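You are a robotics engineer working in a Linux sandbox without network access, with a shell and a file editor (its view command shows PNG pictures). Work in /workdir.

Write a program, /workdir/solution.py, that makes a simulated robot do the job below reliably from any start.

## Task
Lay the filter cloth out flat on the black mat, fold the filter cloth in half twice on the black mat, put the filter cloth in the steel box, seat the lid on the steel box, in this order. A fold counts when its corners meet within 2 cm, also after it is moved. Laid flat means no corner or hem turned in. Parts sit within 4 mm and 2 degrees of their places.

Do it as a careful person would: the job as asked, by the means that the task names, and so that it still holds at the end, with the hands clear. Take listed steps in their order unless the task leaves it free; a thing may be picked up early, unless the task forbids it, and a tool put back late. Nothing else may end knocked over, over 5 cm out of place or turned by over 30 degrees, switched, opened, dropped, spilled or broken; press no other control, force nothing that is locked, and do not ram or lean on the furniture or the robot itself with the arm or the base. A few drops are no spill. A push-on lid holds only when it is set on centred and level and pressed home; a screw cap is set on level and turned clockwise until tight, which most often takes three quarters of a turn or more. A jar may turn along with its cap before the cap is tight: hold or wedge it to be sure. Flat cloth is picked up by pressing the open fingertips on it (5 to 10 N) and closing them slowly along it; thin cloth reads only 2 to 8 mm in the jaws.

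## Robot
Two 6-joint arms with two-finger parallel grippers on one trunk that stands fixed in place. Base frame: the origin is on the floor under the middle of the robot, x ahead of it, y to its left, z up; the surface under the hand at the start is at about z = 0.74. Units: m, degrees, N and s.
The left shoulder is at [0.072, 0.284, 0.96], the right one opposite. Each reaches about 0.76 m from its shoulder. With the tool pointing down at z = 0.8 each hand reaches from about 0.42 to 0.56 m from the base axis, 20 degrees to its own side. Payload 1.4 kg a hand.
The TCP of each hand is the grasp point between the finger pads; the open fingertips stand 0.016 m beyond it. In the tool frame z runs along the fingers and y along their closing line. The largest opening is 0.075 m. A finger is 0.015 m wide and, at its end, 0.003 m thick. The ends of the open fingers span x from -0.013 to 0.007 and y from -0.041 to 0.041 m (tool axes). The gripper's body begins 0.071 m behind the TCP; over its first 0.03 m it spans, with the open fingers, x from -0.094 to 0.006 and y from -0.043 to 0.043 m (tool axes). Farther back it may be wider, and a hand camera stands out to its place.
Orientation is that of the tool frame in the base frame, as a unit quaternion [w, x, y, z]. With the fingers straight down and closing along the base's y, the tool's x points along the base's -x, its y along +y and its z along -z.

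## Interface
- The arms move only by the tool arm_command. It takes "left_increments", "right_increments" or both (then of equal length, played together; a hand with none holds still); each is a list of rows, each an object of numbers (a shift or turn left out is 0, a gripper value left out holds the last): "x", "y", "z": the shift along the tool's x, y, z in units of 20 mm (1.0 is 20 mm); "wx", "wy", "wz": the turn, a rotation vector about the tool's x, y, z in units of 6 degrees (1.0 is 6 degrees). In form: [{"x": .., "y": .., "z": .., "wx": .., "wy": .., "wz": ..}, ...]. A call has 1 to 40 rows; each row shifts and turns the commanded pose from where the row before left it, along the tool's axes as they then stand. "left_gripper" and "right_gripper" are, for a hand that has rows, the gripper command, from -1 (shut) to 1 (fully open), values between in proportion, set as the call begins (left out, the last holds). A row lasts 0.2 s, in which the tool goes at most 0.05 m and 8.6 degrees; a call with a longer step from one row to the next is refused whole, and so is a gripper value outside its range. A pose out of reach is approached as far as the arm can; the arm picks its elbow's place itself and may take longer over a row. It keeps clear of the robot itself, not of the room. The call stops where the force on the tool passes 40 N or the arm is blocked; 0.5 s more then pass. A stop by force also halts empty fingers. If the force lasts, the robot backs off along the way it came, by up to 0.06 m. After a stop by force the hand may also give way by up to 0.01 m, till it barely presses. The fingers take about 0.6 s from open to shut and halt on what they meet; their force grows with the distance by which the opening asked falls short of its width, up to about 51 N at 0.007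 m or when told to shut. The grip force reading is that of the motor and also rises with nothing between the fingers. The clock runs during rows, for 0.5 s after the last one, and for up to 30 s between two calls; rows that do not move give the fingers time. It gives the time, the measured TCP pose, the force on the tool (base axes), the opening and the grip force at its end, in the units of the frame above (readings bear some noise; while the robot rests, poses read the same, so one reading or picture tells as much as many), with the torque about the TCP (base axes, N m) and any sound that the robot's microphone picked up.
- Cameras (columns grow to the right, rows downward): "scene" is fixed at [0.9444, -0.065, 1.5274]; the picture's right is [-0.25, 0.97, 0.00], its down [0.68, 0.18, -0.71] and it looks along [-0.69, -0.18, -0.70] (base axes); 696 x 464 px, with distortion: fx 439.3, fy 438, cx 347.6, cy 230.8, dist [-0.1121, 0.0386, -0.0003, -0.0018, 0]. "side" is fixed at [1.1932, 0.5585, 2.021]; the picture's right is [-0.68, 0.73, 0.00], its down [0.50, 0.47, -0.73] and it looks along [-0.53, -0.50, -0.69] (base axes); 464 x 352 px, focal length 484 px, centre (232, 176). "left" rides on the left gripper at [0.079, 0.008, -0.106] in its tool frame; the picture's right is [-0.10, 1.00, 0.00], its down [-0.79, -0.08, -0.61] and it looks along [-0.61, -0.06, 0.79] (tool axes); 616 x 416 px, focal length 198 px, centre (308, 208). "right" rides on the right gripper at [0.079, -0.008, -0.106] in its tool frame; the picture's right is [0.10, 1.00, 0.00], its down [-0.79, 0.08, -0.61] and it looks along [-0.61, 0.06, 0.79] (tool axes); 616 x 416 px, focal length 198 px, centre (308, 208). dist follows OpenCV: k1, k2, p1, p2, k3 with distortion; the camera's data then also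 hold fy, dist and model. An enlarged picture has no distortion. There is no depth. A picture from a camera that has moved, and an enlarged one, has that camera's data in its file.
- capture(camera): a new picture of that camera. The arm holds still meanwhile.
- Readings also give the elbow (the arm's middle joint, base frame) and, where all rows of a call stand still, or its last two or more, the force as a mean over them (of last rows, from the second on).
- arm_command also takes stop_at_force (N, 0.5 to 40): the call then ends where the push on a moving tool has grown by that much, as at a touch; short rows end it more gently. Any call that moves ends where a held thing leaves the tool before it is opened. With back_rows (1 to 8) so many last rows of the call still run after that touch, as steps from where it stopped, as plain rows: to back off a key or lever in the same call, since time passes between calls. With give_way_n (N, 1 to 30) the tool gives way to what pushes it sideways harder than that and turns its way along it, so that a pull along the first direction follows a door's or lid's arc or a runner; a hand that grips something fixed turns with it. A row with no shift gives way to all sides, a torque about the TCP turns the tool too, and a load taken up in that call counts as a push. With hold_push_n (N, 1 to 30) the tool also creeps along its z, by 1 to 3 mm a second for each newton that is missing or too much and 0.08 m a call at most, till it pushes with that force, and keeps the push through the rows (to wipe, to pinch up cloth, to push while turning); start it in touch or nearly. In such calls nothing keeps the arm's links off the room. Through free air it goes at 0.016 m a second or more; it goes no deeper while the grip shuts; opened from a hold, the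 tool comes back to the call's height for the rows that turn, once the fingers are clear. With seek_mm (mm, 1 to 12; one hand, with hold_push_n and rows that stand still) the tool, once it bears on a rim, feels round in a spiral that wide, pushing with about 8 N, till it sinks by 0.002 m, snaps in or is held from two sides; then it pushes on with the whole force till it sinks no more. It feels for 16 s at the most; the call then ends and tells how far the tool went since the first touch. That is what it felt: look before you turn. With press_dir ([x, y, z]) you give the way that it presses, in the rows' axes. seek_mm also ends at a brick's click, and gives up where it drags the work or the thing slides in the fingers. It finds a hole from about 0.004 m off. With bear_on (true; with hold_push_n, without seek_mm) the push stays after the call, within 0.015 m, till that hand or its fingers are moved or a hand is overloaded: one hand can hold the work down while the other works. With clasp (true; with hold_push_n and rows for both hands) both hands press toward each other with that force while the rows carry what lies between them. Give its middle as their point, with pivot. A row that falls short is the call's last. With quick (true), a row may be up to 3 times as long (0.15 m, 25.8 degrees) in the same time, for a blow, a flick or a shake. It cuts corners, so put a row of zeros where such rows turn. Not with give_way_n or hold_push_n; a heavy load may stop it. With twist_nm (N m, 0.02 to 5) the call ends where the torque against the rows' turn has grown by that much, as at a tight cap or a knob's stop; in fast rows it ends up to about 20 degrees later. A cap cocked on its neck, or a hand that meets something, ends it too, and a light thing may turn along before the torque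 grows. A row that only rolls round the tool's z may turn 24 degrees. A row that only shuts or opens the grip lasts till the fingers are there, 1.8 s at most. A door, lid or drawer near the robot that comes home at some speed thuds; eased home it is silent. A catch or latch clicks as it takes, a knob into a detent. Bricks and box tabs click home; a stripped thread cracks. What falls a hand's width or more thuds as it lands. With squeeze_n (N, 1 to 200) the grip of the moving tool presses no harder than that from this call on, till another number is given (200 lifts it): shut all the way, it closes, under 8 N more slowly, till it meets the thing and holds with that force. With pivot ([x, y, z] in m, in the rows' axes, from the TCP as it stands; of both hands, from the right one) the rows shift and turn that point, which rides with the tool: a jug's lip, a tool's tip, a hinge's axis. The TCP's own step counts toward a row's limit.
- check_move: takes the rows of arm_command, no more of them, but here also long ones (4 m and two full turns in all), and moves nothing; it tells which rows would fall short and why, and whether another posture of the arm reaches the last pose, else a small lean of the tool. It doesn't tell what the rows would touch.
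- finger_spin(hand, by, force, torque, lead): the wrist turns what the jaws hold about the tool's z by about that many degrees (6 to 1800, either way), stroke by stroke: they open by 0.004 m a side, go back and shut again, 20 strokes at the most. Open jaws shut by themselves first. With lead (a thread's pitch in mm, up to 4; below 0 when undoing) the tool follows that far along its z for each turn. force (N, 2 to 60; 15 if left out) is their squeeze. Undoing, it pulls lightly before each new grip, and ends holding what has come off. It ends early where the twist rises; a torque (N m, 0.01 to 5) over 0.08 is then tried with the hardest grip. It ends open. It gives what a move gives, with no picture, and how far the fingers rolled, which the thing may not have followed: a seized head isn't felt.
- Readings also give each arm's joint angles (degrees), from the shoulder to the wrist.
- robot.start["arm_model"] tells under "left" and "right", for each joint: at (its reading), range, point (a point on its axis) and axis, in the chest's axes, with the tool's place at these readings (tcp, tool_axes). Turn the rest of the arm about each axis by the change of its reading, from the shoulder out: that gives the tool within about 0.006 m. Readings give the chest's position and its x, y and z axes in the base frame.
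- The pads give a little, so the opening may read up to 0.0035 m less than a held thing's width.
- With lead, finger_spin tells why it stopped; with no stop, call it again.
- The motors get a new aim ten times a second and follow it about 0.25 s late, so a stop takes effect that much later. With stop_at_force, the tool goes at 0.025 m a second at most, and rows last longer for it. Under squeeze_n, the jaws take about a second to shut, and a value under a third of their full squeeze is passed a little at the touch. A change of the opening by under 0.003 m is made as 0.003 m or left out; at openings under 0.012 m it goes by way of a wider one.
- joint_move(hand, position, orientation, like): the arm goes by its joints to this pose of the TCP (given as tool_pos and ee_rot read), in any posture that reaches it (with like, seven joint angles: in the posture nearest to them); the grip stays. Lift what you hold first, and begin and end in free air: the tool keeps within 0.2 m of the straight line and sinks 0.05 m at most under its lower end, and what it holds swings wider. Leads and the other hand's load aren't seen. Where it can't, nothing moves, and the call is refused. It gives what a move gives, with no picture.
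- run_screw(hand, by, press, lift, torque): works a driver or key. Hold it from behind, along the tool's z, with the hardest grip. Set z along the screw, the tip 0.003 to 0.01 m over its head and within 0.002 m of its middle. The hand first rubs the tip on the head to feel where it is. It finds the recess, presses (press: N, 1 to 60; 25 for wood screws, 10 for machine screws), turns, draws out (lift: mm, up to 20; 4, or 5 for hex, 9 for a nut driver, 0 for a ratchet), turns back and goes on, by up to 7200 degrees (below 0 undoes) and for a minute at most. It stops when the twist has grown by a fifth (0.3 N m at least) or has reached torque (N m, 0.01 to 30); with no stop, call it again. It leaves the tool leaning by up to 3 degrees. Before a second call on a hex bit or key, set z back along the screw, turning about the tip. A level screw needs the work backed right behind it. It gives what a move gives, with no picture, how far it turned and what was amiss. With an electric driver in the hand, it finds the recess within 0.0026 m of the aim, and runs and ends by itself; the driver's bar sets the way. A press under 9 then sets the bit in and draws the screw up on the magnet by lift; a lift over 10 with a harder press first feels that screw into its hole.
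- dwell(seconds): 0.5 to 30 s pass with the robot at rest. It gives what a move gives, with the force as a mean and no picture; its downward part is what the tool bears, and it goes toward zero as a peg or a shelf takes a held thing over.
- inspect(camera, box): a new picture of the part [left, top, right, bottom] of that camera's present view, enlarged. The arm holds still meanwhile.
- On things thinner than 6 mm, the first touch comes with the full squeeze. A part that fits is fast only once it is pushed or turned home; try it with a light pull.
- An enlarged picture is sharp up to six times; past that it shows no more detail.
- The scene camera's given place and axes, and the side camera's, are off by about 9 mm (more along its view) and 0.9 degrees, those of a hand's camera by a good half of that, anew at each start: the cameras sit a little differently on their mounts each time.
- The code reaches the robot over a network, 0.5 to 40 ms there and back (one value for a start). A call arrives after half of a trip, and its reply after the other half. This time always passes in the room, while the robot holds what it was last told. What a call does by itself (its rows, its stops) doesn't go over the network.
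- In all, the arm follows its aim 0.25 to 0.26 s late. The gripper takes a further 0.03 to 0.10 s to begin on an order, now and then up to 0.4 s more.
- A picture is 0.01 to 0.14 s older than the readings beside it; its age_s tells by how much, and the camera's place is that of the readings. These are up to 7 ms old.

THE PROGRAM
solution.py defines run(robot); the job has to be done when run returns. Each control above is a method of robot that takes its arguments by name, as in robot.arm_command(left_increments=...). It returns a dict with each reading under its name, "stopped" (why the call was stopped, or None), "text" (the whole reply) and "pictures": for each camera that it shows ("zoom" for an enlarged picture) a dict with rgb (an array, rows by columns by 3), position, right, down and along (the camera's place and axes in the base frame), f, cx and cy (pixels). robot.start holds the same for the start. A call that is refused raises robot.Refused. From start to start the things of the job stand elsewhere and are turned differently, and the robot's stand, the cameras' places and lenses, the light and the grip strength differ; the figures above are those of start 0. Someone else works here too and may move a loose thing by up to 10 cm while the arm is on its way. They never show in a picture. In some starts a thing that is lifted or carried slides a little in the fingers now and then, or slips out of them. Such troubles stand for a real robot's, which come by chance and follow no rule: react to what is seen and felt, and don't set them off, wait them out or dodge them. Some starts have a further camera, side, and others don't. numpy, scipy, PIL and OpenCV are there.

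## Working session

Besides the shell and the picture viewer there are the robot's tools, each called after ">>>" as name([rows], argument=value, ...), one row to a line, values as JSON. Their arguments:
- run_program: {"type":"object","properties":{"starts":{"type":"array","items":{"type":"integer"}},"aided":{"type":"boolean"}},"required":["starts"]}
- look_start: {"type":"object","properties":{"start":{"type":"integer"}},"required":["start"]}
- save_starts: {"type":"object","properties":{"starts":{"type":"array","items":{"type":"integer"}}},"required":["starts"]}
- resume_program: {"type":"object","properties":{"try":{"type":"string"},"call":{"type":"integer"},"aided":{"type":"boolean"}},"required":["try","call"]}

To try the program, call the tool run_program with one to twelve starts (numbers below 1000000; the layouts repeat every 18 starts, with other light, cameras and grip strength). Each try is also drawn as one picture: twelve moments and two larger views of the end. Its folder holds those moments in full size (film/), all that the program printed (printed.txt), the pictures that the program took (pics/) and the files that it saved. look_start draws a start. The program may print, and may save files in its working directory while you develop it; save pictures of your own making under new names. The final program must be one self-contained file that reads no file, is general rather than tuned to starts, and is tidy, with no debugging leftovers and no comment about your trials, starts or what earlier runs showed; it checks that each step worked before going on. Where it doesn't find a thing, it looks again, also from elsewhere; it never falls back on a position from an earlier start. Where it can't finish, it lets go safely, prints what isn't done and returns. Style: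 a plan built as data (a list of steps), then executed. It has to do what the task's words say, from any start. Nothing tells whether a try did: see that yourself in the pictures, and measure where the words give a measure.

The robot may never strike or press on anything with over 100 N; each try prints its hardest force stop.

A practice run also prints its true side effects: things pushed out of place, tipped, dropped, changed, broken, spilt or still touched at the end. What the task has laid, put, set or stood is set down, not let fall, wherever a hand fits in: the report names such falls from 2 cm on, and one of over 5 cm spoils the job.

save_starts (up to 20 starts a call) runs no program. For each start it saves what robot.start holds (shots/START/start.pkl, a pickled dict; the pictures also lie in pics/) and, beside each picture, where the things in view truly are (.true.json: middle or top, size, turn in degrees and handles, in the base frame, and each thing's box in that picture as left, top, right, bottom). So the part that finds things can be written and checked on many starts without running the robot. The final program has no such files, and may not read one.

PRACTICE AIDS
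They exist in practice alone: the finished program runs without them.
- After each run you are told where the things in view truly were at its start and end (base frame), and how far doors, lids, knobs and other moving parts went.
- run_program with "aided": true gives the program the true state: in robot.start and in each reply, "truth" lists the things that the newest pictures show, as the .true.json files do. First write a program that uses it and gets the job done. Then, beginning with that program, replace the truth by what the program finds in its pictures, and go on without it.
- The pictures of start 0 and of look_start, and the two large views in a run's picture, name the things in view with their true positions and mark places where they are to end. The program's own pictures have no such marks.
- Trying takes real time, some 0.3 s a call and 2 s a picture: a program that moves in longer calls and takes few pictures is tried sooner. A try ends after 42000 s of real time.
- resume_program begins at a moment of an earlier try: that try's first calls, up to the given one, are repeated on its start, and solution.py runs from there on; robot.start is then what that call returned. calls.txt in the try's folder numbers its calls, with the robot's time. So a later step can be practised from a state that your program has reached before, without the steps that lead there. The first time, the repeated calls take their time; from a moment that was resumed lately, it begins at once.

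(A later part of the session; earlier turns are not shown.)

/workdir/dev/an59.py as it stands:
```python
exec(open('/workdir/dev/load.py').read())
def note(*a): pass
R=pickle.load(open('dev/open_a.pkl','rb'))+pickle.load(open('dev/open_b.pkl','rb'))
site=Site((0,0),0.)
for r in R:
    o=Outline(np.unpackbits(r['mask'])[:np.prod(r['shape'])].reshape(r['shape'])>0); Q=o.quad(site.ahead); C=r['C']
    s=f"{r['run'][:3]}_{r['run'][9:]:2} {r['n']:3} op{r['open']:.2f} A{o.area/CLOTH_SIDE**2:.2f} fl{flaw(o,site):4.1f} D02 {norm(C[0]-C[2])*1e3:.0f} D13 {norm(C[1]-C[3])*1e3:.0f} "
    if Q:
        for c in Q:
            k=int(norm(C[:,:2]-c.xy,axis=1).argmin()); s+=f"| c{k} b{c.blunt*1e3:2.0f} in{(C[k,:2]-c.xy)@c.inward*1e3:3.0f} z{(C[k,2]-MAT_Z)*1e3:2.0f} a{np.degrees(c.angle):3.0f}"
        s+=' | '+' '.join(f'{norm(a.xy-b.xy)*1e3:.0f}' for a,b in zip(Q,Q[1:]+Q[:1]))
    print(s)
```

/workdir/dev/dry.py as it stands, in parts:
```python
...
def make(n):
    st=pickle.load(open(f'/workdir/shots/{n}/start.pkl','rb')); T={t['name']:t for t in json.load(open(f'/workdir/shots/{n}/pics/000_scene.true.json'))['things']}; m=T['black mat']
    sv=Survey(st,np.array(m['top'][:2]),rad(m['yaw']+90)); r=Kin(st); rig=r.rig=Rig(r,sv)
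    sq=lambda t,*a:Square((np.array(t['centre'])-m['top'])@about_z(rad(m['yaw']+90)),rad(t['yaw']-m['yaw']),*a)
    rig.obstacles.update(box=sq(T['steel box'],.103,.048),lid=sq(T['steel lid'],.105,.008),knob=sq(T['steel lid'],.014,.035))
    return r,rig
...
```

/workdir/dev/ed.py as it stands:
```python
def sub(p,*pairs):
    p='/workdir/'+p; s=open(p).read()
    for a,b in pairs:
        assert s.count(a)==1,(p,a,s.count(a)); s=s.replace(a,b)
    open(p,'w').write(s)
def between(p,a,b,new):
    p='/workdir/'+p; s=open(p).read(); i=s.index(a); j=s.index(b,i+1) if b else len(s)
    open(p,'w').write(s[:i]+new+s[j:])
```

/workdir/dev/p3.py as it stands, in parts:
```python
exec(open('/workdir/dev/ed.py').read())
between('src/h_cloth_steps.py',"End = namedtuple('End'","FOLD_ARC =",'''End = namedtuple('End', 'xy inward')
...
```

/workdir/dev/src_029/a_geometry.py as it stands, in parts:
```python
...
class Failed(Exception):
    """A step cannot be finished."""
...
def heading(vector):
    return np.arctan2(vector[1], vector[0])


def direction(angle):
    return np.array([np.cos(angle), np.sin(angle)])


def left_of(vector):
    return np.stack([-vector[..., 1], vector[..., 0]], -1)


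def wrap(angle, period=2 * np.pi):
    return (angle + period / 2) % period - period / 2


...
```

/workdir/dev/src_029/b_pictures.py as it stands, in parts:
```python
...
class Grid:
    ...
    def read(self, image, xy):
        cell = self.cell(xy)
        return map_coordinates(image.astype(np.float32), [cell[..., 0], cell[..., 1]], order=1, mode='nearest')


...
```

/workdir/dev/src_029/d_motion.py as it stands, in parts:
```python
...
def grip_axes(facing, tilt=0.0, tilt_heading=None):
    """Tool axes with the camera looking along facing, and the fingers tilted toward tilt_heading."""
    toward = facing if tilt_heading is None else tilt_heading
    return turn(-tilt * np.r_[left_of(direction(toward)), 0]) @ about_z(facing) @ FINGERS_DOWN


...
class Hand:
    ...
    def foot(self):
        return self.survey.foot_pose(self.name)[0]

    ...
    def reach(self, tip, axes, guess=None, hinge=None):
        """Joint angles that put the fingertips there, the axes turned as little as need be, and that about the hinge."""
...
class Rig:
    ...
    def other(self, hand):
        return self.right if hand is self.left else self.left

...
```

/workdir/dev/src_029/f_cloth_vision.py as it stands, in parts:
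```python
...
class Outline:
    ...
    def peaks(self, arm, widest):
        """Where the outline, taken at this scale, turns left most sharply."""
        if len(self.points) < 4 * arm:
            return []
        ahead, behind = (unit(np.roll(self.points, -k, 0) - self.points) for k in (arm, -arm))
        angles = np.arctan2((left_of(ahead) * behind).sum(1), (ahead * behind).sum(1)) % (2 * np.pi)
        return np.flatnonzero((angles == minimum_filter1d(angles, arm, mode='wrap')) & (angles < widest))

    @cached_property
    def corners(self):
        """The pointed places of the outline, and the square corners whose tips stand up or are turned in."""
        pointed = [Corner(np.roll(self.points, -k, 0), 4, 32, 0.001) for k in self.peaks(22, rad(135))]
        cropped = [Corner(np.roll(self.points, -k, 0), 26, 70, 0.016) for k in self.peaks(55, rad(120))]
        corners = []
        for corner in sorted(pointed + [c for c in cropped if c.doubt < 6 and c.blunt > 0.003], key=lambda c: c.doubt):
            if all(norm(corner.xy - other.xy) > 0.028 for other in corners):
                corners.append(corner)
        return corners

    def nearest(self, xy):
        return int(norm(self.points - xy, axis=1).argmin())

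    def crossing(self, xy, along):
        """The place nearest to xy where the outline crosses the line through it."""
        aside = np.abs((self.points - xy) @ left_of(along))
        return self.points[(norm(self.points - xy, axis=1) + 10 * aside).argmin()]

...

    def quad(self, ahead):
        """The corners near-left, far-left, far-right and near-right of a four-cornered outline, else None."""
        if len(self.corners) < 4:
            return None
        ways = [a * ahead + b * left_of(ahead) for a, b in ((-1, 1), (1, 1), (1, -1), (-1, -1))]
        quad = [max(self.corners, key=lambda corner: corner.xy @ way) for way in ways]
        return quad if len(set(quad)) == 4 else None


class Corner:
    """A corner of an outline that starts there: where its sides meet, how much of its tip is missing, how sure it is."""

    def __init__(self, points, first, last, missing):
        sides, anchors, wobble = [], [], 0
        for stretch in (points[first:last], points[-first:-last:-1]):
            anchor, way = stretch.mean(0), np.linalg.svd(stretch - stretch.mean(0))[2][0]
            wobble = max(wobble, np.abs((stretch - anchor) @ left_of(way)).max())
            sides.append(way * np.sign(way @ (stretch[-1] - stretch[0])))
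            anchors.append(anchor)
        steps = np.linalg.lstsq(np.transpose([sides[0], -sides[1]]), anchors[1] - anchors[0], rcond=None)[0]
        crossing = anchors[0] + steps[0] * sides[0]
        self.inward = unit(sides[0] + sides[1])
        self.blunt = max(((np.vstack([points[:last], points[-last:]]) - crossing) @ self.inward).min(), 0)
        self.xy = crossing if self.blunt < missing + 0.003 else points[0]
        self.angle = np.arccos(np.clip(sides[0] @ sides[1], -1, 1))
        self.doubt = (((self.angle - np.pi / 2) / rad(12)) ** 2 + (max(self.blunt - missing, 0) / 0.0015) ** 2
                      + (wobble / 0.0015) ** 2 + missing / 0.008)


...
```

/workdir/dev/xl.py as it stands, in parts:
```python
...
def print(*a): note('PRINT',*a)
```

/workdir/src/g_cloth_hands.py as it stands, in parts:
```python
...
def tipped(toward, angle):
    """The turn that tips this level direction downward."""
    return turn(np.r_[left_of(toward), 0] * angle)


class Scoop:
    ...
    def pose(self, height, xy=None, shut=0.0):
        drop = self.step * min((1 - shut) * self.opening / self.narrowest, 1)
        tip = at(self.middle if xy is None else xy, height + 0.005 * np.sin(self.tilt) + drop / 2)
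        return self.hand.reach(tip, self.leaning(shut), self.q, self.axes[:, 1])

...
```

```bash
cd /workdir && cp -r src dev/src_030 && cat dev/ed.py && python3 - <<'E'
exec(open('dev/ed.py').read())
between('src/f_cloth_vision.py','    @cached_property\n    def corners','    def nearest','''    def square_corner(self, index):
        """The corner that the sides round this point of the outline would make, were its tip not turned."""
        rough = Corner(np.roll(self.points, -index, 0), 36, 80, 0.03)
        return Corner(np.roll(self.points, -self.nearest(self.crossing(rough.xy, rough.inward)), 0), 27, 70, 0.02)

    @cached_property
    def corners(self):
        """The pointed places of the outline, and the square corners whose tips stand up or are turned in."""
        pointed = [Corner(np.roll(self.points, -k, 0), 4, 32, 0.001) for k in self.peaks(22, rad(135))]
        cropped = [self.square_corner(k) for k in self.peaks(55, rad(122))]
        corners = []
        for corner in sorted(pointed + [c for c in cropped if c.doubt < 7 and c.blunt > 0.003], key=lambda c: c.doubt):
            if all(norm(corner.xy - other.xy) > 0.03 for other in corners):
                corners.append(corner)
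        return corners

''')
between('src/f_cloth_vision.py','    def quad','\n\nclass Corner','''    def quad(self, ahead):
        """The outline's corners near-left, far-left, far-right and near-right, taking it for a rectangle."""
        if len(self.points) < 300:
            raise Failed('the cloth is not in view')
        ahead = direction(heading(ahead) + wrap(rad(cv2.minAreaRect(np.float32(self.points))[2]) - heading(ahead), np.pi / 2))
        return [self.square_corner((self.points @ (a * ahead + b * left_of(ahead))).argmax())
                for a, b in ((-1, 1), (1, 1), (1, -1), (-1, -1))]
''')
sub('src/f_cloth_vision.py',("+ missing / 0.008)","+ missing / 0.01)"))
E
grep -n "class Failed" -A2 src/*.py; sed -n '/def quad/,/^def cloth_outline/p' src/f_cloth_vision.py; python3 dev/an59.py
```

```text
def sub(p,*pairs):
    p='/workdir/'+p; s=open(p).read()
    for a,b in pairs:
        assert s.count(a)==1,(p,a,s.count(a)); s=s.replace(a,b)
    open(p,'w').write(s)
def between(p,a,b,new):
    p='/workdir/'+p; s=open(p).read(); i=s.index(a); j=s.index(b,i+1) if b else len(s)
    open(p,'w').write(s[:i]+new+s[j:])
src/a_geometry.py:29:class Failed(Exception):
src/a_geometry.py-30-    """A step cannot be finished."""
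src/a_geometry.py-31-
    def quad(self, ahead):
        """The outline's corners near-left, far-left, far-right and near-right, taking it for a rectangle."""
        if len(self.points) < 300:
            raise Failed('the cloth is not in view')
        ahead = direction(heading(ahead) + wrap(rad(cv2.minAreaRect(np.float32(self.points))[2]) - heading(ahead), np.pi / 2))
        return [self.square_corner((self.points @ (a * ahead + b * left_of(ahead))).argmax())
                for a, b in ((-1, 1), (1, 1), (1, -1), (-1, -1))]


class Corner:
    """A corner of an outline that starts there: where its sides meet, how much of its tip is missing, how sure it is."""

    def __init__(self, points, first, last, missing):
        sides, anchors, wobble = [], [], 0
        for stretch in (points[first:last], points[-first:-last:-1]):
            anchor, way = stretch.mean(0), np.linalg.svd(stretch - stretch.mean(0))[2][0]
            wobble = max(wobble, np.abs((stretch - anchor) @ left_of(way)).max())
            sides.append(way * np.sign(way @ (stretch[-1] - stretch[0])))
            anchors.append(anchor)
        steps = np.linalg.lstsq(np.transpose([sides[0], -sides[1]]), anchors[1] - anchors[0], rcond=None)[0]
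        crossing = anchors[0] + steps[0] * sides[0]
        self.inward = unit(sides[0] + sides[1])
        self.blunt = max(((np.vstack([points[:last], points[-last:]]) - crossing) @ self.inward).min(), 0)
        self.xy = crossing if self.blunt < missing + 0.003 else points[0]
        self.angle = np.arccos(np.clip(sides[0] @ sides[1], -1, 1))
        self.doubt = (((self.angle - np.pi / 2) / rad(12)) ** 2 + (max(self.blunt - missing, 0) / 0.0015) ** 2
                      + (wobble / 0.0015) ** 2 + missing / 0.01)


def cloth_outline(views):
026_1   94 op0.97 A1.03 fl 1.2 D02 455 D13 443 | c1 b 5 in -5 z 9 a105| c2 b 3 in -2 z 7 a 95| c3 b 0 in -4 z 1 a 99| c0 b 1 in -1 z 1 a 94 | 322 309 322 299
026_10  95 op0.97 A1.00 fl 1.4 D02 446 D13 422 | c2 b 3 in -9 z19 a 97| c3 b11 in 22 z 9 a 90| c0 b 3 in  1 z 3 a 91| c1 b12 in 11 z 1 a 90 | 311 327 328 297
026_10 122 op0.99 A1.03 fl 1.4 D02 450 D13 443 | c3 b 1 in  1 z 1 a 92| c2 b 0 in -2 z 3 a 97| c1 b 9 in  7 z 9 a 92| c0 b12 in  7 z11 a 88 | 322 317 322 320
026_12 105 op0.99 A1.03 fl 2.1 D02 454 D13 428 | c1 b19 in 16 z 8 a 88| c0 b 0 in -1 z 1 a 93| c3 b13 in  6 z20 a 96| c2 b10 in  6 z11 a 89 | 323 311 326 325
026_13  94 op0.97 A1.01 fl 2.5 D02 451 D13 436 | c3 b23 in 27 z15 a 85| c0 b 9 in  6 z 4 a 77| c1 b 4 in  2 z 1 a 88| c2 b 3 in  0 z 3 a 91 | 318 334 322 328
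026_13 122 op0.99 A1.03 fl 1.5 D02 453 D13 439 | c0 b 0 in -1 z 1 a 95| c3 b 4 in  2 z 1 a 94| c2 b 1 in  0 z 2 a 91| c1 b14 in 16 z13 a 88 | 324 321 320 321
026_14 108 op1.00 A1.04 fl 1.0 D02 455 D13 453 | c1 b 2 in -1 z 1 a 91| c2 b 2 in  1 z 1 a 86| c3 b 3 in  2 z 1 a 92| c0 b 9 in  4 z10 a 90 | 325 319 325 323
026_15  92 op0.95 A0.98 fl 2.4 D02 431 D13 427 | c3 b 8 in -6 z 1 a114| c0 b 5 in  3 z 1 a 95| c1 b 5 in  4 z 1 a 92| c2 b 7 in  4 z 9 a 91 | 312 309 321 279
026_15 118 op0.99 A1.02 fl 1.4 D02 436 D13 445 | c0 b 4 in  3 z14 a106| c3 b 2 in -3 z-1 a 93| c2 b 3 in -1 z 1 a 93| c1 b 8 in 12 z 9 a 87 | 318 314 324 306
026_15 148 op0.99 A1.03 fl 0.7 D02 441 D13 444 | c3 b 5 in  8 z 9 a 96| c0 b 3 in  1 z 1 a 98| c1 b 3 in  2 z 1 a 92| c2 b 7 in  4 z 9 a 93 | 322 316 319 317
026_17 125 op0.96 A1.00 fl 1.7 D02 444 D13 435 | c3 b12 in  7 z21 a 96| c2 b 5 in  1 z12 a 92| c1 b 6 in  5 z 2 a 84| c0 b 5 in  1 z 4 a 94 | 324 322 323 290
026_17 151 op0.99 A1.02 fl 1.7 D02 456 D13 431 | c2 b 0 in -5 z 1 a 94| c3 b 2 in -1 z 6 a102| c0 b 0 in -1 z 1 a 97| c1 b11 in  6 z 9 a 94 | 319 291 317 325
026_17 176 op0.96 A1.00 fl 1.7 D02 448 D13 423 | c2 b 0 in -4 z 1 a 92| c3 b 8 in  6 z10 a104| c0 b 2 in  1 z 4 a 97| c1 b11 in  6 z10 a 93 | 317 291 309 326
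026_2   67 op0.98 A1.02 fl 1.5 D02 444 D13 427 | c0 b14 in  5 z20 a 92| c3 b 8 in  3 z11 a 92| c2 b 4 in -1 z 4 a 92| c1 b11 in 21 z17 a 96 | 315 323 314 317
026_2   92 op1.00 A1.04 fl 0.4 D02 449 D13 457 | c3 b 2 in  0 z 1 a 88| c0 b 0 in -2 z 1 a 94| c1 b 0 in -2 z 1 a 98| c2 b 4 in  1 z 3 a 93 | 322 314 316 324
026_4   95 op1.00 A1.05 fl 0.9 D02 462 D13 454 | c0 b 3 in  2 z-1 a 88| c3 b 3 in  1 z10 a 91| c2 b 1 in -2 z 1 a 92| c1 b 4 in  3 z 1 a 90 | 325 323 329 324
026_5   94 op0.98 A1.03 fl 0.5 D02 458 D13 447 | c3 b 5 in  3 z 6 a 94| c2 b 1 in -2 z 3 a 91| c1 b 4 in  2 z 1 a 89| c0 b 4 in  1 z 6 a 89 | 321 324 323 317
026_7  119 op0.97 A1.00 fl 1.0 D02 457 D13 437 | c1 b 7 in 10 z 8 a 89| c0 b 2 in -1 z 1 a 79| c3 b 1 in -1 z 4 a 96| c2 b 0 in -4 z 1 a 82 | 318 316 322 315
021_1   93 op0.99 A1.02 fl 1.3 D02 458 D13 424 | c3 b12 in 16 z11 a 91| c2 b 5 in  1 z 1 a 82| c1 b 4 in  5 z 1 a 99| c0 b 7 in  5 z 1 a 82 | 326 313 323 325
021_10  95 op0.98 A1.03 fl 1.1 D02 443 D13 451 | c1 b 6 in  3 z 1 a 90| c2 b 4 in  1 z 3 a 90| c3 b 3 in -1 z 6 a 94| c0 b 0 in  3 z13 a100 | 324 320 323 305
021_10 136 op0.92 A0.95 fl 2.6 D02 434 D13 427 | c1 b 4 in  4 z 1 a 98| c2 b 4 in  2 z 3 a 91| c3 b 3 in -1 z 6 a 94| c0 b 4 in  8 z13 a 93 | 316 323 310 276
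021_12  91 op1.00 A1.03 fl 1.3 D02 460 D13 443 | c0 b 1 in -1 z 1 a 86| c3 b 4 in  0 z 4 a 92| c2 b 6 in  1 z13 a 93| c1 b12 in 10 z 1 a 90 | 327 318 319 327
021_13  91 op0.98 A1.02 fl 1.8 D02 457 D13 418 | c0 b 5 in  3 z 2 a 86| c3 b 2 in -0 z 1 a 95| c2 b 7 in  4 z 7 a 88| c1 b17 in 25 z16 a 93 | 323 317 325 317
021_14  95 op0.98 A1.02 fl 2.6 D02 452 D13 434 | c1 b 2 in -0 z 5 a122| c2 b 3 in  2 z-1 a 90| c3 b 3 in  1 z 1 a 92| c0 b 8 in  5 z10 a 91 | 326 319 318 290
021_15  91 op0.98 A1.02 fl 1.1 D02 457 D13 452 | c3 b 3 in  1 z 1 a 88| c2 b 9 in  3 z 9 a 78| c1 b 6 in  3 z 3 a 86| c0 b 6 in  3 z 1 a 86 | 323 324 323 328
021_17  91 op0.99 A1.04 fl 0.8 D02 461 D13 440 | c0 b 3 in  2 z 1 a 88| c3 b 2 in  1 z 1 a 91| c2 b 1 in -1 z 2 a 90| c1 b 7 in 13 z 8 a 93 | 325 321 323 325
021_2  101 op0.99 A1.02 fl 1.6 D02 457 D13 434 | c1 b14 in 17 z 9 a 83| c0 b 7 in  3 z 6 a 84| c3 b 6 in -0 z 9 a 95| c2 b 8 in  3 z10 a 88 | 322 319 325 326
021_4  101 op1.00 A1.04 fl 1.8 D02 452 D13 456 | c1 b 3 in  0 z-1 a 86| c2 b 3 in  3 z 1 a 90| c3 b 1 in -0 z 1 a 92| c0 b 5 in  4 z 1 a 91 | 327 321 323 322
021_5   93 op0.97 A1.02 fl 2.1 D02 437 D13 437 | c2 b11 in 11 z14 a 86| c3 b 2 in  1 z 1 a 90| c0 b 8 in  5 z13 a 96| c1 b18 in 15 z 9 a 92 | 323 320 319 320
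021_7   93 op0.99 A1.02 fl 0.8 D02 457 D13 448 | c1 b 7 in  4 z 2 a 88| c2 b 0 in -4 z 1 a 92| c3 b 1 in -1 z 2 a 91| c0 b 7 in  3 z 4 a 88 | 317 314 329 322
021_8   96 op0.99 A1.03 fl 2.4 D02 458 D13 425 | c1 b22 in 18 z 9 a 87| c2 b 3 in  1 z 1 a 89| c3 b20 in 14 z18 a 89| c0 b 6 in  1 z 8 a 91 | 327 324 326 322
021_8  122 op1.00 A1.04 fl 2.3 D02 455 D13 439 | c1 b12 in  3 z11 a 97| c2 b 3 in  2 z 0 a 89| c3 b20 in 13 z18 a 89| c0 b 0 in -4 z 3 a101 | 318 327 326 313
021_8  147 op1.00 A1.04 fl 2.2 D02 456 D13 442 | c1 b10 in  4 z 6 a 91| c2 b 3 in  2 z 0 a 89| c3 b20 in 13 z18 a 90| c0 b 0 in -5 z 5 a102 | 324 326 327 312
029_10 101 op0.99 A1.03 fl 2.0 D02 460 D13 437 | c1 b18 in 17 z 9 a 91| c2 b 0 in -2 z 1 a 92| c3 b 2 in -1 z 4 a 94| c0 b 6 in  4 z 2 a 84 | 322 317 328 326
029_12 104 op0.96 A0.99 fl 4.1 D02 452 D13 350 | c3 b 1 in 58 z 2 a128| c2 b 5 in  2 z 5 a 84| c1 b12 in 12 z11 a 85| c0 b 3 in -2 z 6 a 96 | 331 329 310 253
029_12 135 op1.00 A1.04 fl 1.5 D02 457 D13 448 | c2 b 2 in  0 z 1 a 85| c3 b 2 in -1 z 1 a 92| c0 b 1 in -1 z 4 a 95| c1 b14 in  8 z 6 a 90 | 321 323 319 327
029_13  71 op0.96 A1.01 fl 2.1 D02 454 D13 434 | c1 b19 in 18 z12 a 89| c2 b 1 in -2 z 1 a 94| c3 b 3 in  1 z 1 a 91| c0 b 0 in-15 z13 a107 | 326 324 295 314
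029_13  99 op0.99 A1.03 fl 1.2 D02 450 D13 433 | c2 b 4 in  1 z 6 a 96| c1 b 8 in  5 z 6 a 96| c0 b 4 in  1 z 3 a 90| c3 b10 in 15 z 7 a 89 | 318 318 320 324
029_14 120 op1.00 A1.04 fl 1.8 D02 457 D13 432 | c1 b16 in 20 z16 a 90| c2 b 3 in -0 z 6 a 90| c3 b 2 in  0 z 1 a 95| c0 b12 in  7 z10 a 87 | 324 317 327 326
029_15 176 op0.99 A1.02 fl 1.3 D02 453 D13 453 | c3 b 1 in -2 z 1 a 91| c0 b 3 in -0 z 4 a 89| c1 b 0 in -3 z 1 a 94| c2 b11 in  8 z10 a 83 | 324 316 319 327
029_16 100 op0.90 A0.92 fl 3.1 D02 437 D13 404 | c0 b10 in-13 z31 a105| c3 b 4 in 17 z 6 a 94| c2 b 3 in  1 z 1 a 85| c1 b 0 in  1 z17 a105 | 304 296 326 268
029_2  100 op0.97 A0.99 fl 1.4 D02 444 D13 449 | c3 b 5 in  2 z-1 a 91| c0 b 9 in  0 z12 a 71| c1 b 5 in  2 z 1 a 88| c2 b 4 in  2 z 1 a 84 | 321 311 323 321
029_4  132 op0.97 A1.01 fl 5.1 D02 451 D13 440 | c2 b 2 in  0 z 1 a 92| c3 b 9 in 10 z 9 a 88| c0 b 2 in -0 z 1 a 92| c1 b 0 in -9 z-23 a 96 | 325 321 299 315
029_4  163 op0.92 A0.96 fl 4.8 D02 443 D13 426 | c2 b 1 in  0 z 1 a 92| c3 b12 in 12 z 9 a 81| c0 b 3 in  0 z 1 a 92| c1 b 0 in -9 z-24 a 97 | 329 285 302 318
029_5  136 op0.93 A0.97 fl 2.2 D02 413 D13 405 | c3 b19 in 45 z 7 a 89| c2 b 7 in 23 z 1 a 91| c1 b 2 in -0 z 1 a 95| c0 b 2 in  0 z 1 a 88 | 316 287 320 329
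029_5  166 op0.99 A1.04 fl 2.2 D02 457 D13 425 | c2 b 4 in -5 z 9 a100| c3 b 2 in -1 z 1 a 94| c0 b 2 in  1 z 2 a 89| c1 b19 in 29 z14 a 89 | 317 320 323 322
029_7  101 op0.91 A0.93 fl 3.4 D02 452 D13 425 | c3 b12 in 17 z 8 a 85| c0 b 0 in -4 z 1 a 90| c1 b 3 in -0 z 4 a 92| c2 b 0 in-12 z 1 a 78 | 329 313 293 307
029_7  130 op0.98 A1.02 fl 1.9 D02 456 D13 438 | c0 b 4 in -1 z 2 a 87| c3 b 4 in  2 z 1 a 92| c2 b 0 in-12 z16 a104| c1 b17 in 14 z 8 a 92 | 325 297 324 321
029_9  103 op0.97 A1.03 fl 0.9 D02 442 D13 453 | c3 b 0 in -2 z 1 a 93| c0 b 6 in  9 z14 a 98| c1 b 1 in -2 z 2 a 93| c2 b 7 in  4 z 1 a 84 | 315 307 326 329
```

```bash
cd /workdir && sed -n '/^class View/,/^def /p' src/b_pictures.py | head -90; sed -n '/^class Square/,/^def /p' src/f_steel_vision.py | head -50; cat dev/dry.py | head -70
```

```text
class View:
    """One picture with its lens and its camera's pose in the mat frame."""

    def __init__(self, camera, data):
        self.camera, self.rgb = camera, data['rgb']
        self.focal = np.array([data['f'], data.get('fy', data['f'])])
        self.centre = np.array([data['cx'], data['cy']])
        self.lens = np.array(data.get('dist', np.zeros(5)), float)
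        self.read_place = np.array(data['position'], float)
        self.read_axes = Rotation.from_matrix(np.column_stack([data['right'], data['down'], data['along']])).as_matrix()
        self.place, self.axes = self.read_place, self.read_axes
        self.white = np.zeros(2)
        self.q, self.hidden = None, np.zeros(self.rgb.shape[:2], bool)
        self.logs = np.log(cv2.GaussianBlur(self.rgb.astype(np.float32), (0, 0), 0.8) + 4)

    def project(self, points, pose=None):
        place, axes = pose or (self.place, self.axes)
        local = (np.asarray(points, float) - place) @ axes
        flat = local[..., :2] / np.maximum(local[..., 2:], 1e-3)
        if self.lens.any():
            k1, k2, p1, p2, k3 = self.lens
            x, y = flat[..., 0], flat[..., 1]
            r2 = np.minimum(x * x + y * y, 2.0)
            gain = 1 + k1 * r2 + k2 * r2 ** 2 + k3 * r2 ** 3
            flat = np.stack([x * gain + 2 * p1 * x * y + p2 * (r2 + 2 * x * x),
                             y * gain + p1 * (r2 + 2 * y * y) + 2 * p2 * x * y], -1)
        return flat * self.focal + self.centre

    def rays(self, pixels):
        pixels = np.asarray(pixels, float)
        flat = (pixels - self.centre) / self.focal
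        if self.lens.any():
            flat = cv2.undistortPoints(flat.reshape(-1, 1, 2), np.eye(3), self.lens).reshape(flat.shape)
        return unit(np.concatenate([flat, np.ones_like(flat[..., :1])], -1) @ self.axes.T)

    def on_plane(self, pixels, z=MAT_Z):
        rays = self.rays(pixels)
        return self.place + rays * (z - self.place[2]) / np.minimum(rays[..., 2:], -1e-3)

    def inside(self, pixels, margin=1):
        height, width = self.rgb.shape[:2]
        return ((pixels > margin) & (pixels < np.array([width, height]) - margin)).all(-1)

    def sample(self, image, pixels):
        return map_coordinates(image, [pixels[..., 1] - 0.5, pixels[..., 0] - 0.5], order=1, mode='nearest')

    def tint(self):
        """Log colour ratios red/green and green/blue, free of the camera's colour cast."""
        return self.logs[..., :2] - self.logs[..., 1:] - self.white.astype(np.float32)

    def wood(self):
        tint = self.tint()
        return (tint[..., 0] > 0.145) & (tint[..., 1] > 0.22) & (tint[..., 0] < 0.36) & (tint[..., 1] < 0.5)

    def grey(self):
        return (np.abs(self.tint() - 0.015) < 0.085).all(-1)

    def clear_of_gripper(self):
        """False where a hand camera may see its own gripper."""
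        mask = np.ones(self.rgb.shape[:2], np.uint8)
        if self.q is not None:
            cv2.fillPoly(mask, [np.int32(GRIPPER_OUTLINE * self.focal + self.centre)], 0)
        return mask > 0


class Grid:
    """A raster on a level plane; rows run along x and columns along y."""

    def __init__(self, low, high, step):
        self.low, self.step = np.array(low, float), step
        self.xy = np.stack(np.meshgrid(*[np.arange(a, b, step) for a, b in zip(low, high)], indexing='ij'), -1)

    def cell(self, xy):
        return (np.asarray(xy)[..., :2] - self.low) / self.step

    def place(self, cell):
        return self.low + np.asarray(cell) * self.step

    def draw(self, view, image, z=MAT_Z, outside=0.0):
        """The image as it would look from straight above, were all of it at height z."""
        points = np.concatenate([self.xy, np.full_like(self.xy[..., :1], z)], -1)
        pixels = (view.project(points) - 0.5).astype(np.float32)
        return cv2.remap(image.astype(np.float32), pixels[..., 0], pixels[..., 1], cv2.INTER_LINEAR,
                         borderValue=(outside,) * 3)

    def read(self, image, xy):
        cell = self.cell(xy)
        return map_coordinates(image.astype(np.float32), [cell[..., 0], cell[..., 1]], order=1, mode='nearest')


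# dry.py layout.. : kinematic dry run of the cloth steps with scripted outlines
exec(open('/workdir/dev/load.py').read())
VERB='-v' in sys.argv
def note(*a):
    if VERB or a[0] in('fold plan','box plan','knob tilt','folded'): print('   ',*a)
def stage(*a): pass
stage_lid=stage_box=stage_things=stage_fold=stage_scoop=stage_variant=stage
exec([l for l in open('/workdir/dev/xl.py') if l.startswith('VARIANT')][0])
_hl=open('/workdir/src/h_cloth_steps.py').read().replace('if norm(left.tip - right.tip) < span + 0.018:','if norm(left.tip - right.tip) > 0.29:'); exec(compile(_hl,'h','exec'))
class Kin:
    Refused=RuntimeError
    def __init__(s,start):
        s.start=start; s.t=0; s.least=.008; s.q={h:rad(np.array(start[h+'_joint angles'])[[0,1,3,4,5,6]]-[0,0,0,0,90,0])*JOINT_SIGNS[h] for h in HANDS}; s.c={h:q.copy() for h,q in s.q.items()}; s.w=dict.fromkeys(HANDS,.075); s.rig=None; s.worst={}
    def reply(s):
        r=dict(stopped=None,text='',time_s=s.t)
        for h in HANDS:
            r[h+'_joint angles']=np.insert(np.degrees(s.q[h]*JOINT_SIGNS[h])+[0,0,0,0,90,0],2,0); r[h+'_grip_width']=s.w[h]; r[h+'_wrist_force']=np.zeros(3)
        return r
    def arm_command(s,**k):
        n=len(k.get('left_increments') or k['right_increments']); assert 0<n<=40; s.t+=.2*n+.5
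        import inspect; who='/'.join([f.function for f in inspect.stack(0) if f.function not in('arm_command','command','play','line','<module>')][:2])
        for i in range(n):
            for h in HANDS:
                if h+'_increments' in k:
                    row=k[h+'_increments'][i]; tcp,A=chain(s.c[h])[3:]; d=.02*np.array([row[a] for a in 'xyz']); w=rad(6)*np.array([row[a] for a in('wx','wy','wz')]); assert norm(d)<=.05 and norm(w)<=rad(8.6)
                    s.c[h]=solve_chain(tcp+A@d,A@turn(w)); st=stiction(s.q[h]); s.q[h]=np.clip(s.q[h],s.c[h]-st,s.c[h]+st)
            if min(x.pose(s.q[x.name])[0][2] for x in s.rig.hands)<MAT_Z-.004: continue
            B=[x.balls(s.q[x.name]) for x in s.rig.hands]
            for key,v in [('arms',gap_between(*B))]+[('crowd'+x.name[0],-x.crowding(s.q[x.name]).max()) for x in s.rig.hands]+[(nm,min(t.gaps(b).min() for b in B)) for nm,t in s.rig.obstacles.items()]: s.worst[key]=min(s.worst.get(key,(9,'')),(v,who+(f' {[int(s.rig.obstacles[key].gaps(b).argmin()) for b in B]}' if key in s.rig.obstacles else f' {s.rig.hands[key[-1]=="r"].crowding(s.q[HANDS[key[-1]=="r"]]).argmax()}' if key[0]=='c' else '')+f' {np.degrees(s.q[HANDS[key!="crowdl"]]).round()}'))
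        for h in HANDS:
            if h+'_gripper' in k: s.w[h]=max((k[h+'_gripper']+1)/2*.075,s.least)
        return s.reply()
    def dwell(s,seconds): s.t+=seconds; return s.reply()
    def report(s,tag): print(f'  {tag} t={s.t:.0f}',{k:(round(float(v)*1e3),w) for k,(v,w) in s.worst.items() if v<(-.004 if k[0]=='c' else .03 if k=='arms' else .012)}); s.worst={}
def poly(P):
    m=np.zeros(TABLE_GRID.xy.shape[:2],np.uint8); cv2.fillPoly(m,[np.int32(TABLE_GRID.cell(np.array(P))[:,::-1]*16)],1,shift=4); return Outline(m)
NOW=[None]
def cloth_outline(v): return NOW[0]
Rig.look=Rig.zoom=Rig.glance=lambda s,*a:None
def printed_line(views,xy,*a): return xy
Rig.fixed_views=lambda s,*a:[]
def make(n):
    st=pickle.load(open(f'/workdir/shots/{n}/start.pkl','rb')); T={t['name']:t for t in json.load(open(f'/workdir/shots/{n}/pics/000_scene.true.json'))['things']}; m=T['black mat']
    sv=Survey(st,np.array(m['top'][:2]),rad(m['yaw']+90)); r=Kin(st); rig=r.rig=Rig(r,sv)
    sq=lambda t,*a:Square((np.array(t['centre'])-m['top'])@about_z(rad(m['yaw']+90)),rad(t['yaw']-m['yaw']),*a)
    rig.obstacles.update(box=sq(T['steel box'],.103,.048),lid=sq(T['steel lid'],.105,.008),knob=sq(T['steel lid'],.014,.035))
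    return r,rig
def rect(site,a,b,c,d): return poly([site.xy(a,c),site.xy(b,c),site.xy(b,d),site.xy(a,d)])
Rig.close_views=lambda s,*a:[]
def fit_lid(v,l): return l
def fit_box(v,b): return b
def hide(v,l): return v
def rim_shows(*a): return False
Rig.look=Rig.zoom=Rig.glance=lambda s,*a:None
def _look(s,focus):
    s.rig.travel({hand: watch_pose(hand, focus) for hand in s.rig.hands}); s.cloth=NOW[0]; s.track([])
Job.look=_look
if __name__=='__main__':
  for n in [int(a) for a in sys.argv[1:] if a[0]!='-']:
    r,rig=make(n); job=Job(rig); site=job.site; h=.159; print(n,site.middle); t0=time.time(); job.box,job.lid=rig.obstacles['box'],rig.obstacles['lid']
    def go(f,o,tag,focus=MAT_FOCUS):
        if o is not None: job.cloth=NOW[0]=o
        try: f(job)
        except Failed as e: print('  FAILED',e)
        free_hands(job); job.look(focus); r.report(tag)
    job.look(MAT_FOCUS); r.report('start')
    if not lid_aside(job):
        r.least=.031; go(park_lid,None,'park'); job.lid=parking_place(job); job.look(MAT_FOCUS); r.least=.008; print('  aside',lid_aside(job))
    if '-s' in sys.argv:
      go(spread_cloth,poly([(-.07,.26),(-.2,.37),(-.08,.45),(.02,.36)]),'trail')
```

```bash
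cd /workdir && sed -n '70,$p' dev/dry.py; grep -n "class Square" -A32 src/*.py | cut -d- -f3- | cut -c1-150; cat > dev/dry20.py <<'E'
__name__='x'; exec(open('/workdir/dev/dry.py').read())
for n in (1,6,10,5,12,17,2,4,9):
    r,rig=make(n); box=rig.obstacles['box']; h=rig.right; print(n,box.middle,h.foot[:2])
    for wd,fd in ((-45,45),(45,-45),(-135,-45),(135,45)):
        way=direction(rad(wd)); end=box.middle+.085*way; q=None; s=f'   way {wd:4}'
        for back,H,lean in ((.165,.27,20),(.15,.2,20),(.07,.135,20),(.02,.07,20),(0,.026,20)):
            A=tipped(way,rad(lean))@grip_axes(rad(fd)); q=h.reach(at(end-back*way,H),A,q,np.r_[left_of(way),0]); t,B=h.pose(q); z=B[:,2]
            s+=f' | e{norm(t-at(end-back*way,H))*1e3:2.0f} lean{np.degrees(np.arcsin(-z[:2]@way)):3.0f} side{np.degrees(np.arcsin(z[:2]@left_of(way))):3.0f} yaw{np.degrees(wrap(heading(B[:2,1])-rad(wd),np.pi)):3.0f}'
        print(s)
E
python3 dev/dry20.py
```

```text
      go(spread_cloth,poly([(-.07,.26),(-.2,.37),(-.08,.45),(.02,.36)]),'trail')
      job.misses=3; go(spread_cloth,poly(job.box.middle+np.array([(-.07,.07),(-.07,-.07),(.07,-.07),(.07,.07)])),'anywhere')
      for tag,o in (('tri',poly([(-.13,.28),(-.13,-.15),(.09,.07)])),('sq',rect(site,-h,h,-h,h))): go(spread_cloth,o,tag)
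    go(fold_once,rect(site,-h,h,-h,h),'fold1'); c=folding_place(job)-[CLOTH_SIDE/2,0]
    go(fold_again,poly(c+np.array([(0,-.081),(.324,-.081),(.324,.081),(0,.081)])),'fold2')
    go(box_cloth,poly(c+np.array([(0,-.081),(.16,-.081),(.16,.081),(0,.081)])),'box',STEEL_FOCUS)
    if '-l' in sys.argv:
      r.least=.031; go(seat_lid,None,'lid',STEEL_FOCUS); job.lid=Square(job.box.middle,job.box.yaw,LID_HALF,LID_ON_BOX); job.look(STEEL_FOCUS); print('  seated',seated(job)); r.report('check'); go(seat_lid,None,'relid',STEEL_FOCUS)
    print('  cpu',round(time.time()-t0))
src/a_geometry.py:73:class Square:
    """A square block: its middle, the heading of one side, half its side, and the height and slope of its top."""

    def __init__(self, middle, yaw, half, height=0.0, slope=(0.0, 0.0)):
        self.middle, self.yaw, self.half, self.height = np.array(middle[:2]), wrap(yaw, np.pi / 2), half, height
        self.slope = np.array(slope)

    def top(self, xy):
        """The points of its top's plane over these places."""
        return np.concatenate([xy, MAT_Z + self.height + (xy - self.middle) @ self.slope[:, None]], -1)

    def local(self, points):
        return (np.asarray(points)[..., :2] - self.middle) @ about_z(self.yaw)[:2, :2]

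    def corners(self):
        return self.middle + self.half * np.array([[1, 1], [-1, 1], [-1, -1], [1, -1]]) @ about_z(-self.yaw)[:2, :2]

    def outside(self, points):
        """How far the points lie outside the square, seen from above; negative inside."""
        beyond = np.abs(self.local(points)) - self.half
        return norm(np.maximum(beyond, 0), axis=-1) + np.minimum(beyond.max(-1), 0)

    def gaps(self, balls):
        """How far each ball (x, y, z, radius) is from the walls."""
        return np.hypot(self.outside(balls), np.maximum(balls[:, 2] - MAT_Z - self.height, 0)) - balls[:, 3]


# ---------------------------------------------------------------- arm kinematics

SHOULDER_OFFSET, UPPER_ARM, FOREARM, FOREARM_BEND, WRIST_LINK = 0.02, 0.264, 0.25224, rad(13.76), 0.074
WRIST_TO_TCP = np.array([0.044, 0, 0.1663])
TCP_TO_TIP = np.array([-0.001, 0, 0.0185])
FINGERS_DOWN = np.diag([-1., 1, -1])
1 [-0.1   -0.317] [-0.37 -0.23]
   way  -45 | e 0 lean -7 side  2 yaw -0 | e 0 lean 15 side  0 yaw -0 | e 0 lean 20 side  0 yaw  0 | e 0 lean 20 side  0 yaw  0 | e 0 lean 13 side  1 yaw  0
   way   45 | e 0 lean  3 side -6 yaw  0 | e 0 lean 20 side  0 yaw  0 | e 0 lean 20 side -0 yaw  0 | e 0 lean 20 side  0 yaw  0 | e 0 lean 13 side -1 yaw -0
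   way -135 | e 0 lean 20 side  0 yaw  0 | e 0 lean 20 side -0 yaw  0 | e 0 lean 20 side -0 yaw  0 | e 0 lean 20 side  0 yaw  0 | e 0 lean 13 side  1 yaw  0
   way  135 | e 0 lean 20 side -0 yaw  0 | e 0 lean 20 side  0 yaw  0 | e 0 lean 20 side -0 yaw  0 | e 0 lean 20 side  0 yaw  0 | e 0 lean 13 side -1 yaw -0
6 [-0.1   -0.317] [-0.37 -0.33]
   way  -45 | e 0 lean -4 side  5 yaw -0 | e 0 lean 20 side -0 yaw  0 | e 0 lean 20 side  0 yaw  0 | e 0 lean 20 side  0 yaw  0 | e 0 lean 13 side  1 yaw  0
   way   45 | e 0 lean -6 side -4 yaw  0 | e 0 lean 19 side -0 yaw  0 | e 0 lean 20 side -0 yaw  0 | e 0 lean 20 side  0 yaw  0 | e 0 lean 13 side -1 yaw -0
   way -135 | e 0 lean 20 side  0 yaw  0 | e 0 lean 20 side -0 yaw  0 | e 0 lean 20 side -0 yaw  0 | e 0 lean 20 side -0 yaw  0 | e 0 lean 13 side  1 yaw  0
   way  135 | e 0 lean 20 side -0 yaw  0 | e 0 lean 20 side -0 yaw  0 | e 0 lean 20 side  0 yaw  0 | e 0 lean 20 side -0 yaw  0 | e 0 lean 13 side -1 yaw -0
10 [-0.1   -0.317] [-0.37 -0.33]
   way  -45 | e 0 lean -4 side  5 yaw -0 | e 0 lean 20 side -0 yaw  0 | e 0 lean 20 side -0 yaw  0 | e 0 lean 20 side -0 yaw  0 | e 0 lean 13 side  1 yaw  0
   way   45 | e 0 lean -6 side -4 yaw  0 | e 0 lean 19 side -0 yaw  0 | e 0 lean 20 side  0 yaw  0 | e 0 lean 20 side  0 yaw  0 | e 0 lean 13 side -1 yaw -0
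   way -135 | e 0 lean 20 side  0 yaw  0 | e 0 lean 20 side  0 yaw  0 | e 0 lean 20 side  0 yaw  0 | e 0 lean 20 side  0 yaw  0 | e 0 lean 13 side  1 yaw  0
   way  135 | e 0 lean 20 side  0 yaw  0 | e 0 lean 20 side -0 yaw  0 | e 0 lean 20 side -0 yaw  0 | e 0 lean 20 side  0 yaw  0 | e 0 lean 13 side -1 yaw -0
5 [-0.1   -0.317] [-0.42 -0.28]
   way  -45 | e 0 lean -5 side  3 yaw -0 | e 0 lean 14 side  0 yaw  0 | e 0 lean 20 side  0 yaw  0 | e 0 lean 20 side  0 yaw  0 | e 0 lean 13 side  1 yaw  0
   way   45 | e 0 lean -4 side -5 yaw  0 | e 0 lean 17 side -0 yaw -0 | e 0 lean 20 side -0 yaw  0 | e 0 lean 20 side  0 yaw  0 | e 0 lean 13 side -1 yaw -0
   way -135 | e 0 lean 20 side -0 yaw  0 | e 0 lean 20 side -0 yaw  0 | e 0 lean 20 side  0 yaw  0 | e 0 lean 20 side -0 yaw  0 | e 0 lean 13 side  1 yaw  0
   way  135 | e 0 lean 20 side -0 yaw  0 | e 0 lean 20 side  0 yaw  0 | e 0 lean 20 side -0 yaw  0 | e 0 lean 20 side  0 yaw  0 | e 0 lean 13 side -1 yaw -0
12 [-0.1   -0.317] [-0.42 -0.28]
   way  -45 | e 0 lean -5 side  3 yaw -0 | e 0 lean 15 side  0 yaw  0 | e 0 lean 20 side  0 yaw  0 | e 0 lean 20 side  0 yaw  0 | e 0 lean 13 side  1 yaw  0
   way   45 | e 0 lean -4 side -5 yaw  0 | e 0 lean 18 side -0 yaw -0 | e 0 lean 20 side  0 yaw  0 | e 0 lean 20 side -0 yaw  0 | e 0 lean 13 side -1 yaw -0
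   way -135 | e 0 lean 20 side  0 yaw  0 | e 0 lean 20 side  0 yaw  0 | e 0 lean 20 side  0 yaw  0 | e 0 lean 20 side  0 yaw  0 | e 0 lean 13 side  1 yaw  0
   way  135 | e 0 lean 20 side -0 yaw  0 | e 0 lean 20 side -0 yaw  0 | e 0 lean 20 side -0 yaw  0 | e 0 lean 20 side -0 yaw  0 | e 0 lean 13 side -1 yaw -0
17 [-0.1   -0.317] [-0.42 -0.33]
   way  -45 | e 0 lean -4 side  4 yaw -0 | e 0 lean 17 side  0 yaw  0 | e 0 lean 20 side -0 yaw  0 | e 0 lean 20 side  0 yaw  0 | e 0 lean 13 side  1 yaw  0
   way   45 | e 0 lean -5 side -3 yaw  0 | e 0 lean 16 side -0 yaw -0 | e 0 lean 20 side  0 yaw  0 | e 0 lean 20 side -0 yaw  0 | e 0 lean 13 side -1 yaw -0
   way -135 | e 0 lean 20 side -0 yaw  0 | e 0 lean 20 side -0 yaw  0 | e 0 lean 20 side  0 yaw  0 | e 0 lean 20 side -0 yaw  0 | e 0 lean 13 side  1 yaw  0
   way  135 | e 0 lean 20 side -0 yaw  0 | e 0 lean 20 side  0 yaw  0 | e 0 lean 20 side -0 yaw  0 | e 0 lean 20 side  0 yaw  0 | e 0 lean 13 side -1 yaw -0
2 [-0.1   -0.317] [-0.47 -0.23]
   way  -45 | e 0 lean -7 side  2 yaw  0 | e 0 lean  9 side  1 yaw  0 | e 0 lean 11 side  0 yaw  0 | e 0 lean 12 side  0 yaw  0 | e 0 lean 12 side  0 yaw  0
   way   45 | e 0 lean -7 side -7 yaw -0 | e 0 lean 11 side -2 yaw -0 | e 0 lean 16 side -0 yaw -0 | e 0 lean 18 side -0 yaw -0 | e 0 lean 13 side -1 yaw -0
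   way -135 | e 0 lean 22 side  0 yaw -0 | e 0 lean 20 side -0 yaw  0 | e 0 lean 20 side  0 yaw  0 | e 0 lean 20 side -0 yaw  0 | e 0 lean 13 side  1 yaw  0
   way  135 | e 0 lean 20 side -0 yaw  0 | e 0 lean 20 side -0 yaw  0 | e 0 lean 20 side  0 yaw  0 | e 0 lean 20 side -0 yaw  0 | e 0 lean 13 side -1 yaw -0
4 [-0.1   -0.317] [-0.47 -0.23]
   way  -45 | e 0 lean -7 side  2 yaw  0 | e 0 lean  9 side  1 yaw  0 | e 0 lean 11 side  0 yaw  0 | e 0 lean 12 side  0 yaw  0 | e 0 lean 12 side  0 yaw  0
   way   45 | e 0 lean -7 side -7 yaw -0 | e 0 lean 11 side -2 yaw -0 | e 0 lean 16 side -0 yaw -0 | e 0 lean 18 side -0 yaw -0 | e 0 lean 13 side -1 yaw -0
   way -135 | e 0 lean 22 side  0 yaw -0 | e 0 lean 20 side  0 yaw  0 | e 0 lean 20 side -0 yaw  0 | e 0 lean 20 side  0 yaw  0 | e 0 lean 13 side  1 yaw  0
   way  135 | e 0 lean 20 side  0 yaw  0 | e 0 lean 20 side  0 yaw  0 | e 0 lean 20 side -0 yaw  0 | e 0 lean 20 side -0 yaw  0 | e 0 lean 13 side -1 yaw -0
9 [-0.1   -0.317] [-0.47 -0.33]
   way  -45 | e 0 lean -7 side  4 yaw  0 | e 0 lean 11 side  1 yaw  0 | e 0 lean 15 side  0 yaw  0 | e 0 lean 16 side  0 yaw  0 | e 0 lean 13 side  1 yaw  0
   way   45 | e 0 lean -7 side -3 yaw -0 | e 0 lean 10 side -1 yaw -0 | e 0 lean 14 side -0 yaw -0 | e 0 lean 15 side -0 yaw -0 | e 0 lean 13 side -1 yaw -0
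   way -135 | e 0 lean 20 side  0 yaw  0 | e 0 lean 20 side  0 yaw  0 | e 0 lean 20 side -0 yaw  0 | e 0 lean 20 side  0 yaw  0 | e 0 lean 13 side  1 yaw  0
   way  135 | e 0 lean 20 side  0 yaw  0 | e 0 lean 20 side  0 yaw  0 | e 0 lean 20 side  0 yaw  0 | e 0 lean 20 side -0 yaw  0 | e 0 lean 13 side -1 yaw -0
```

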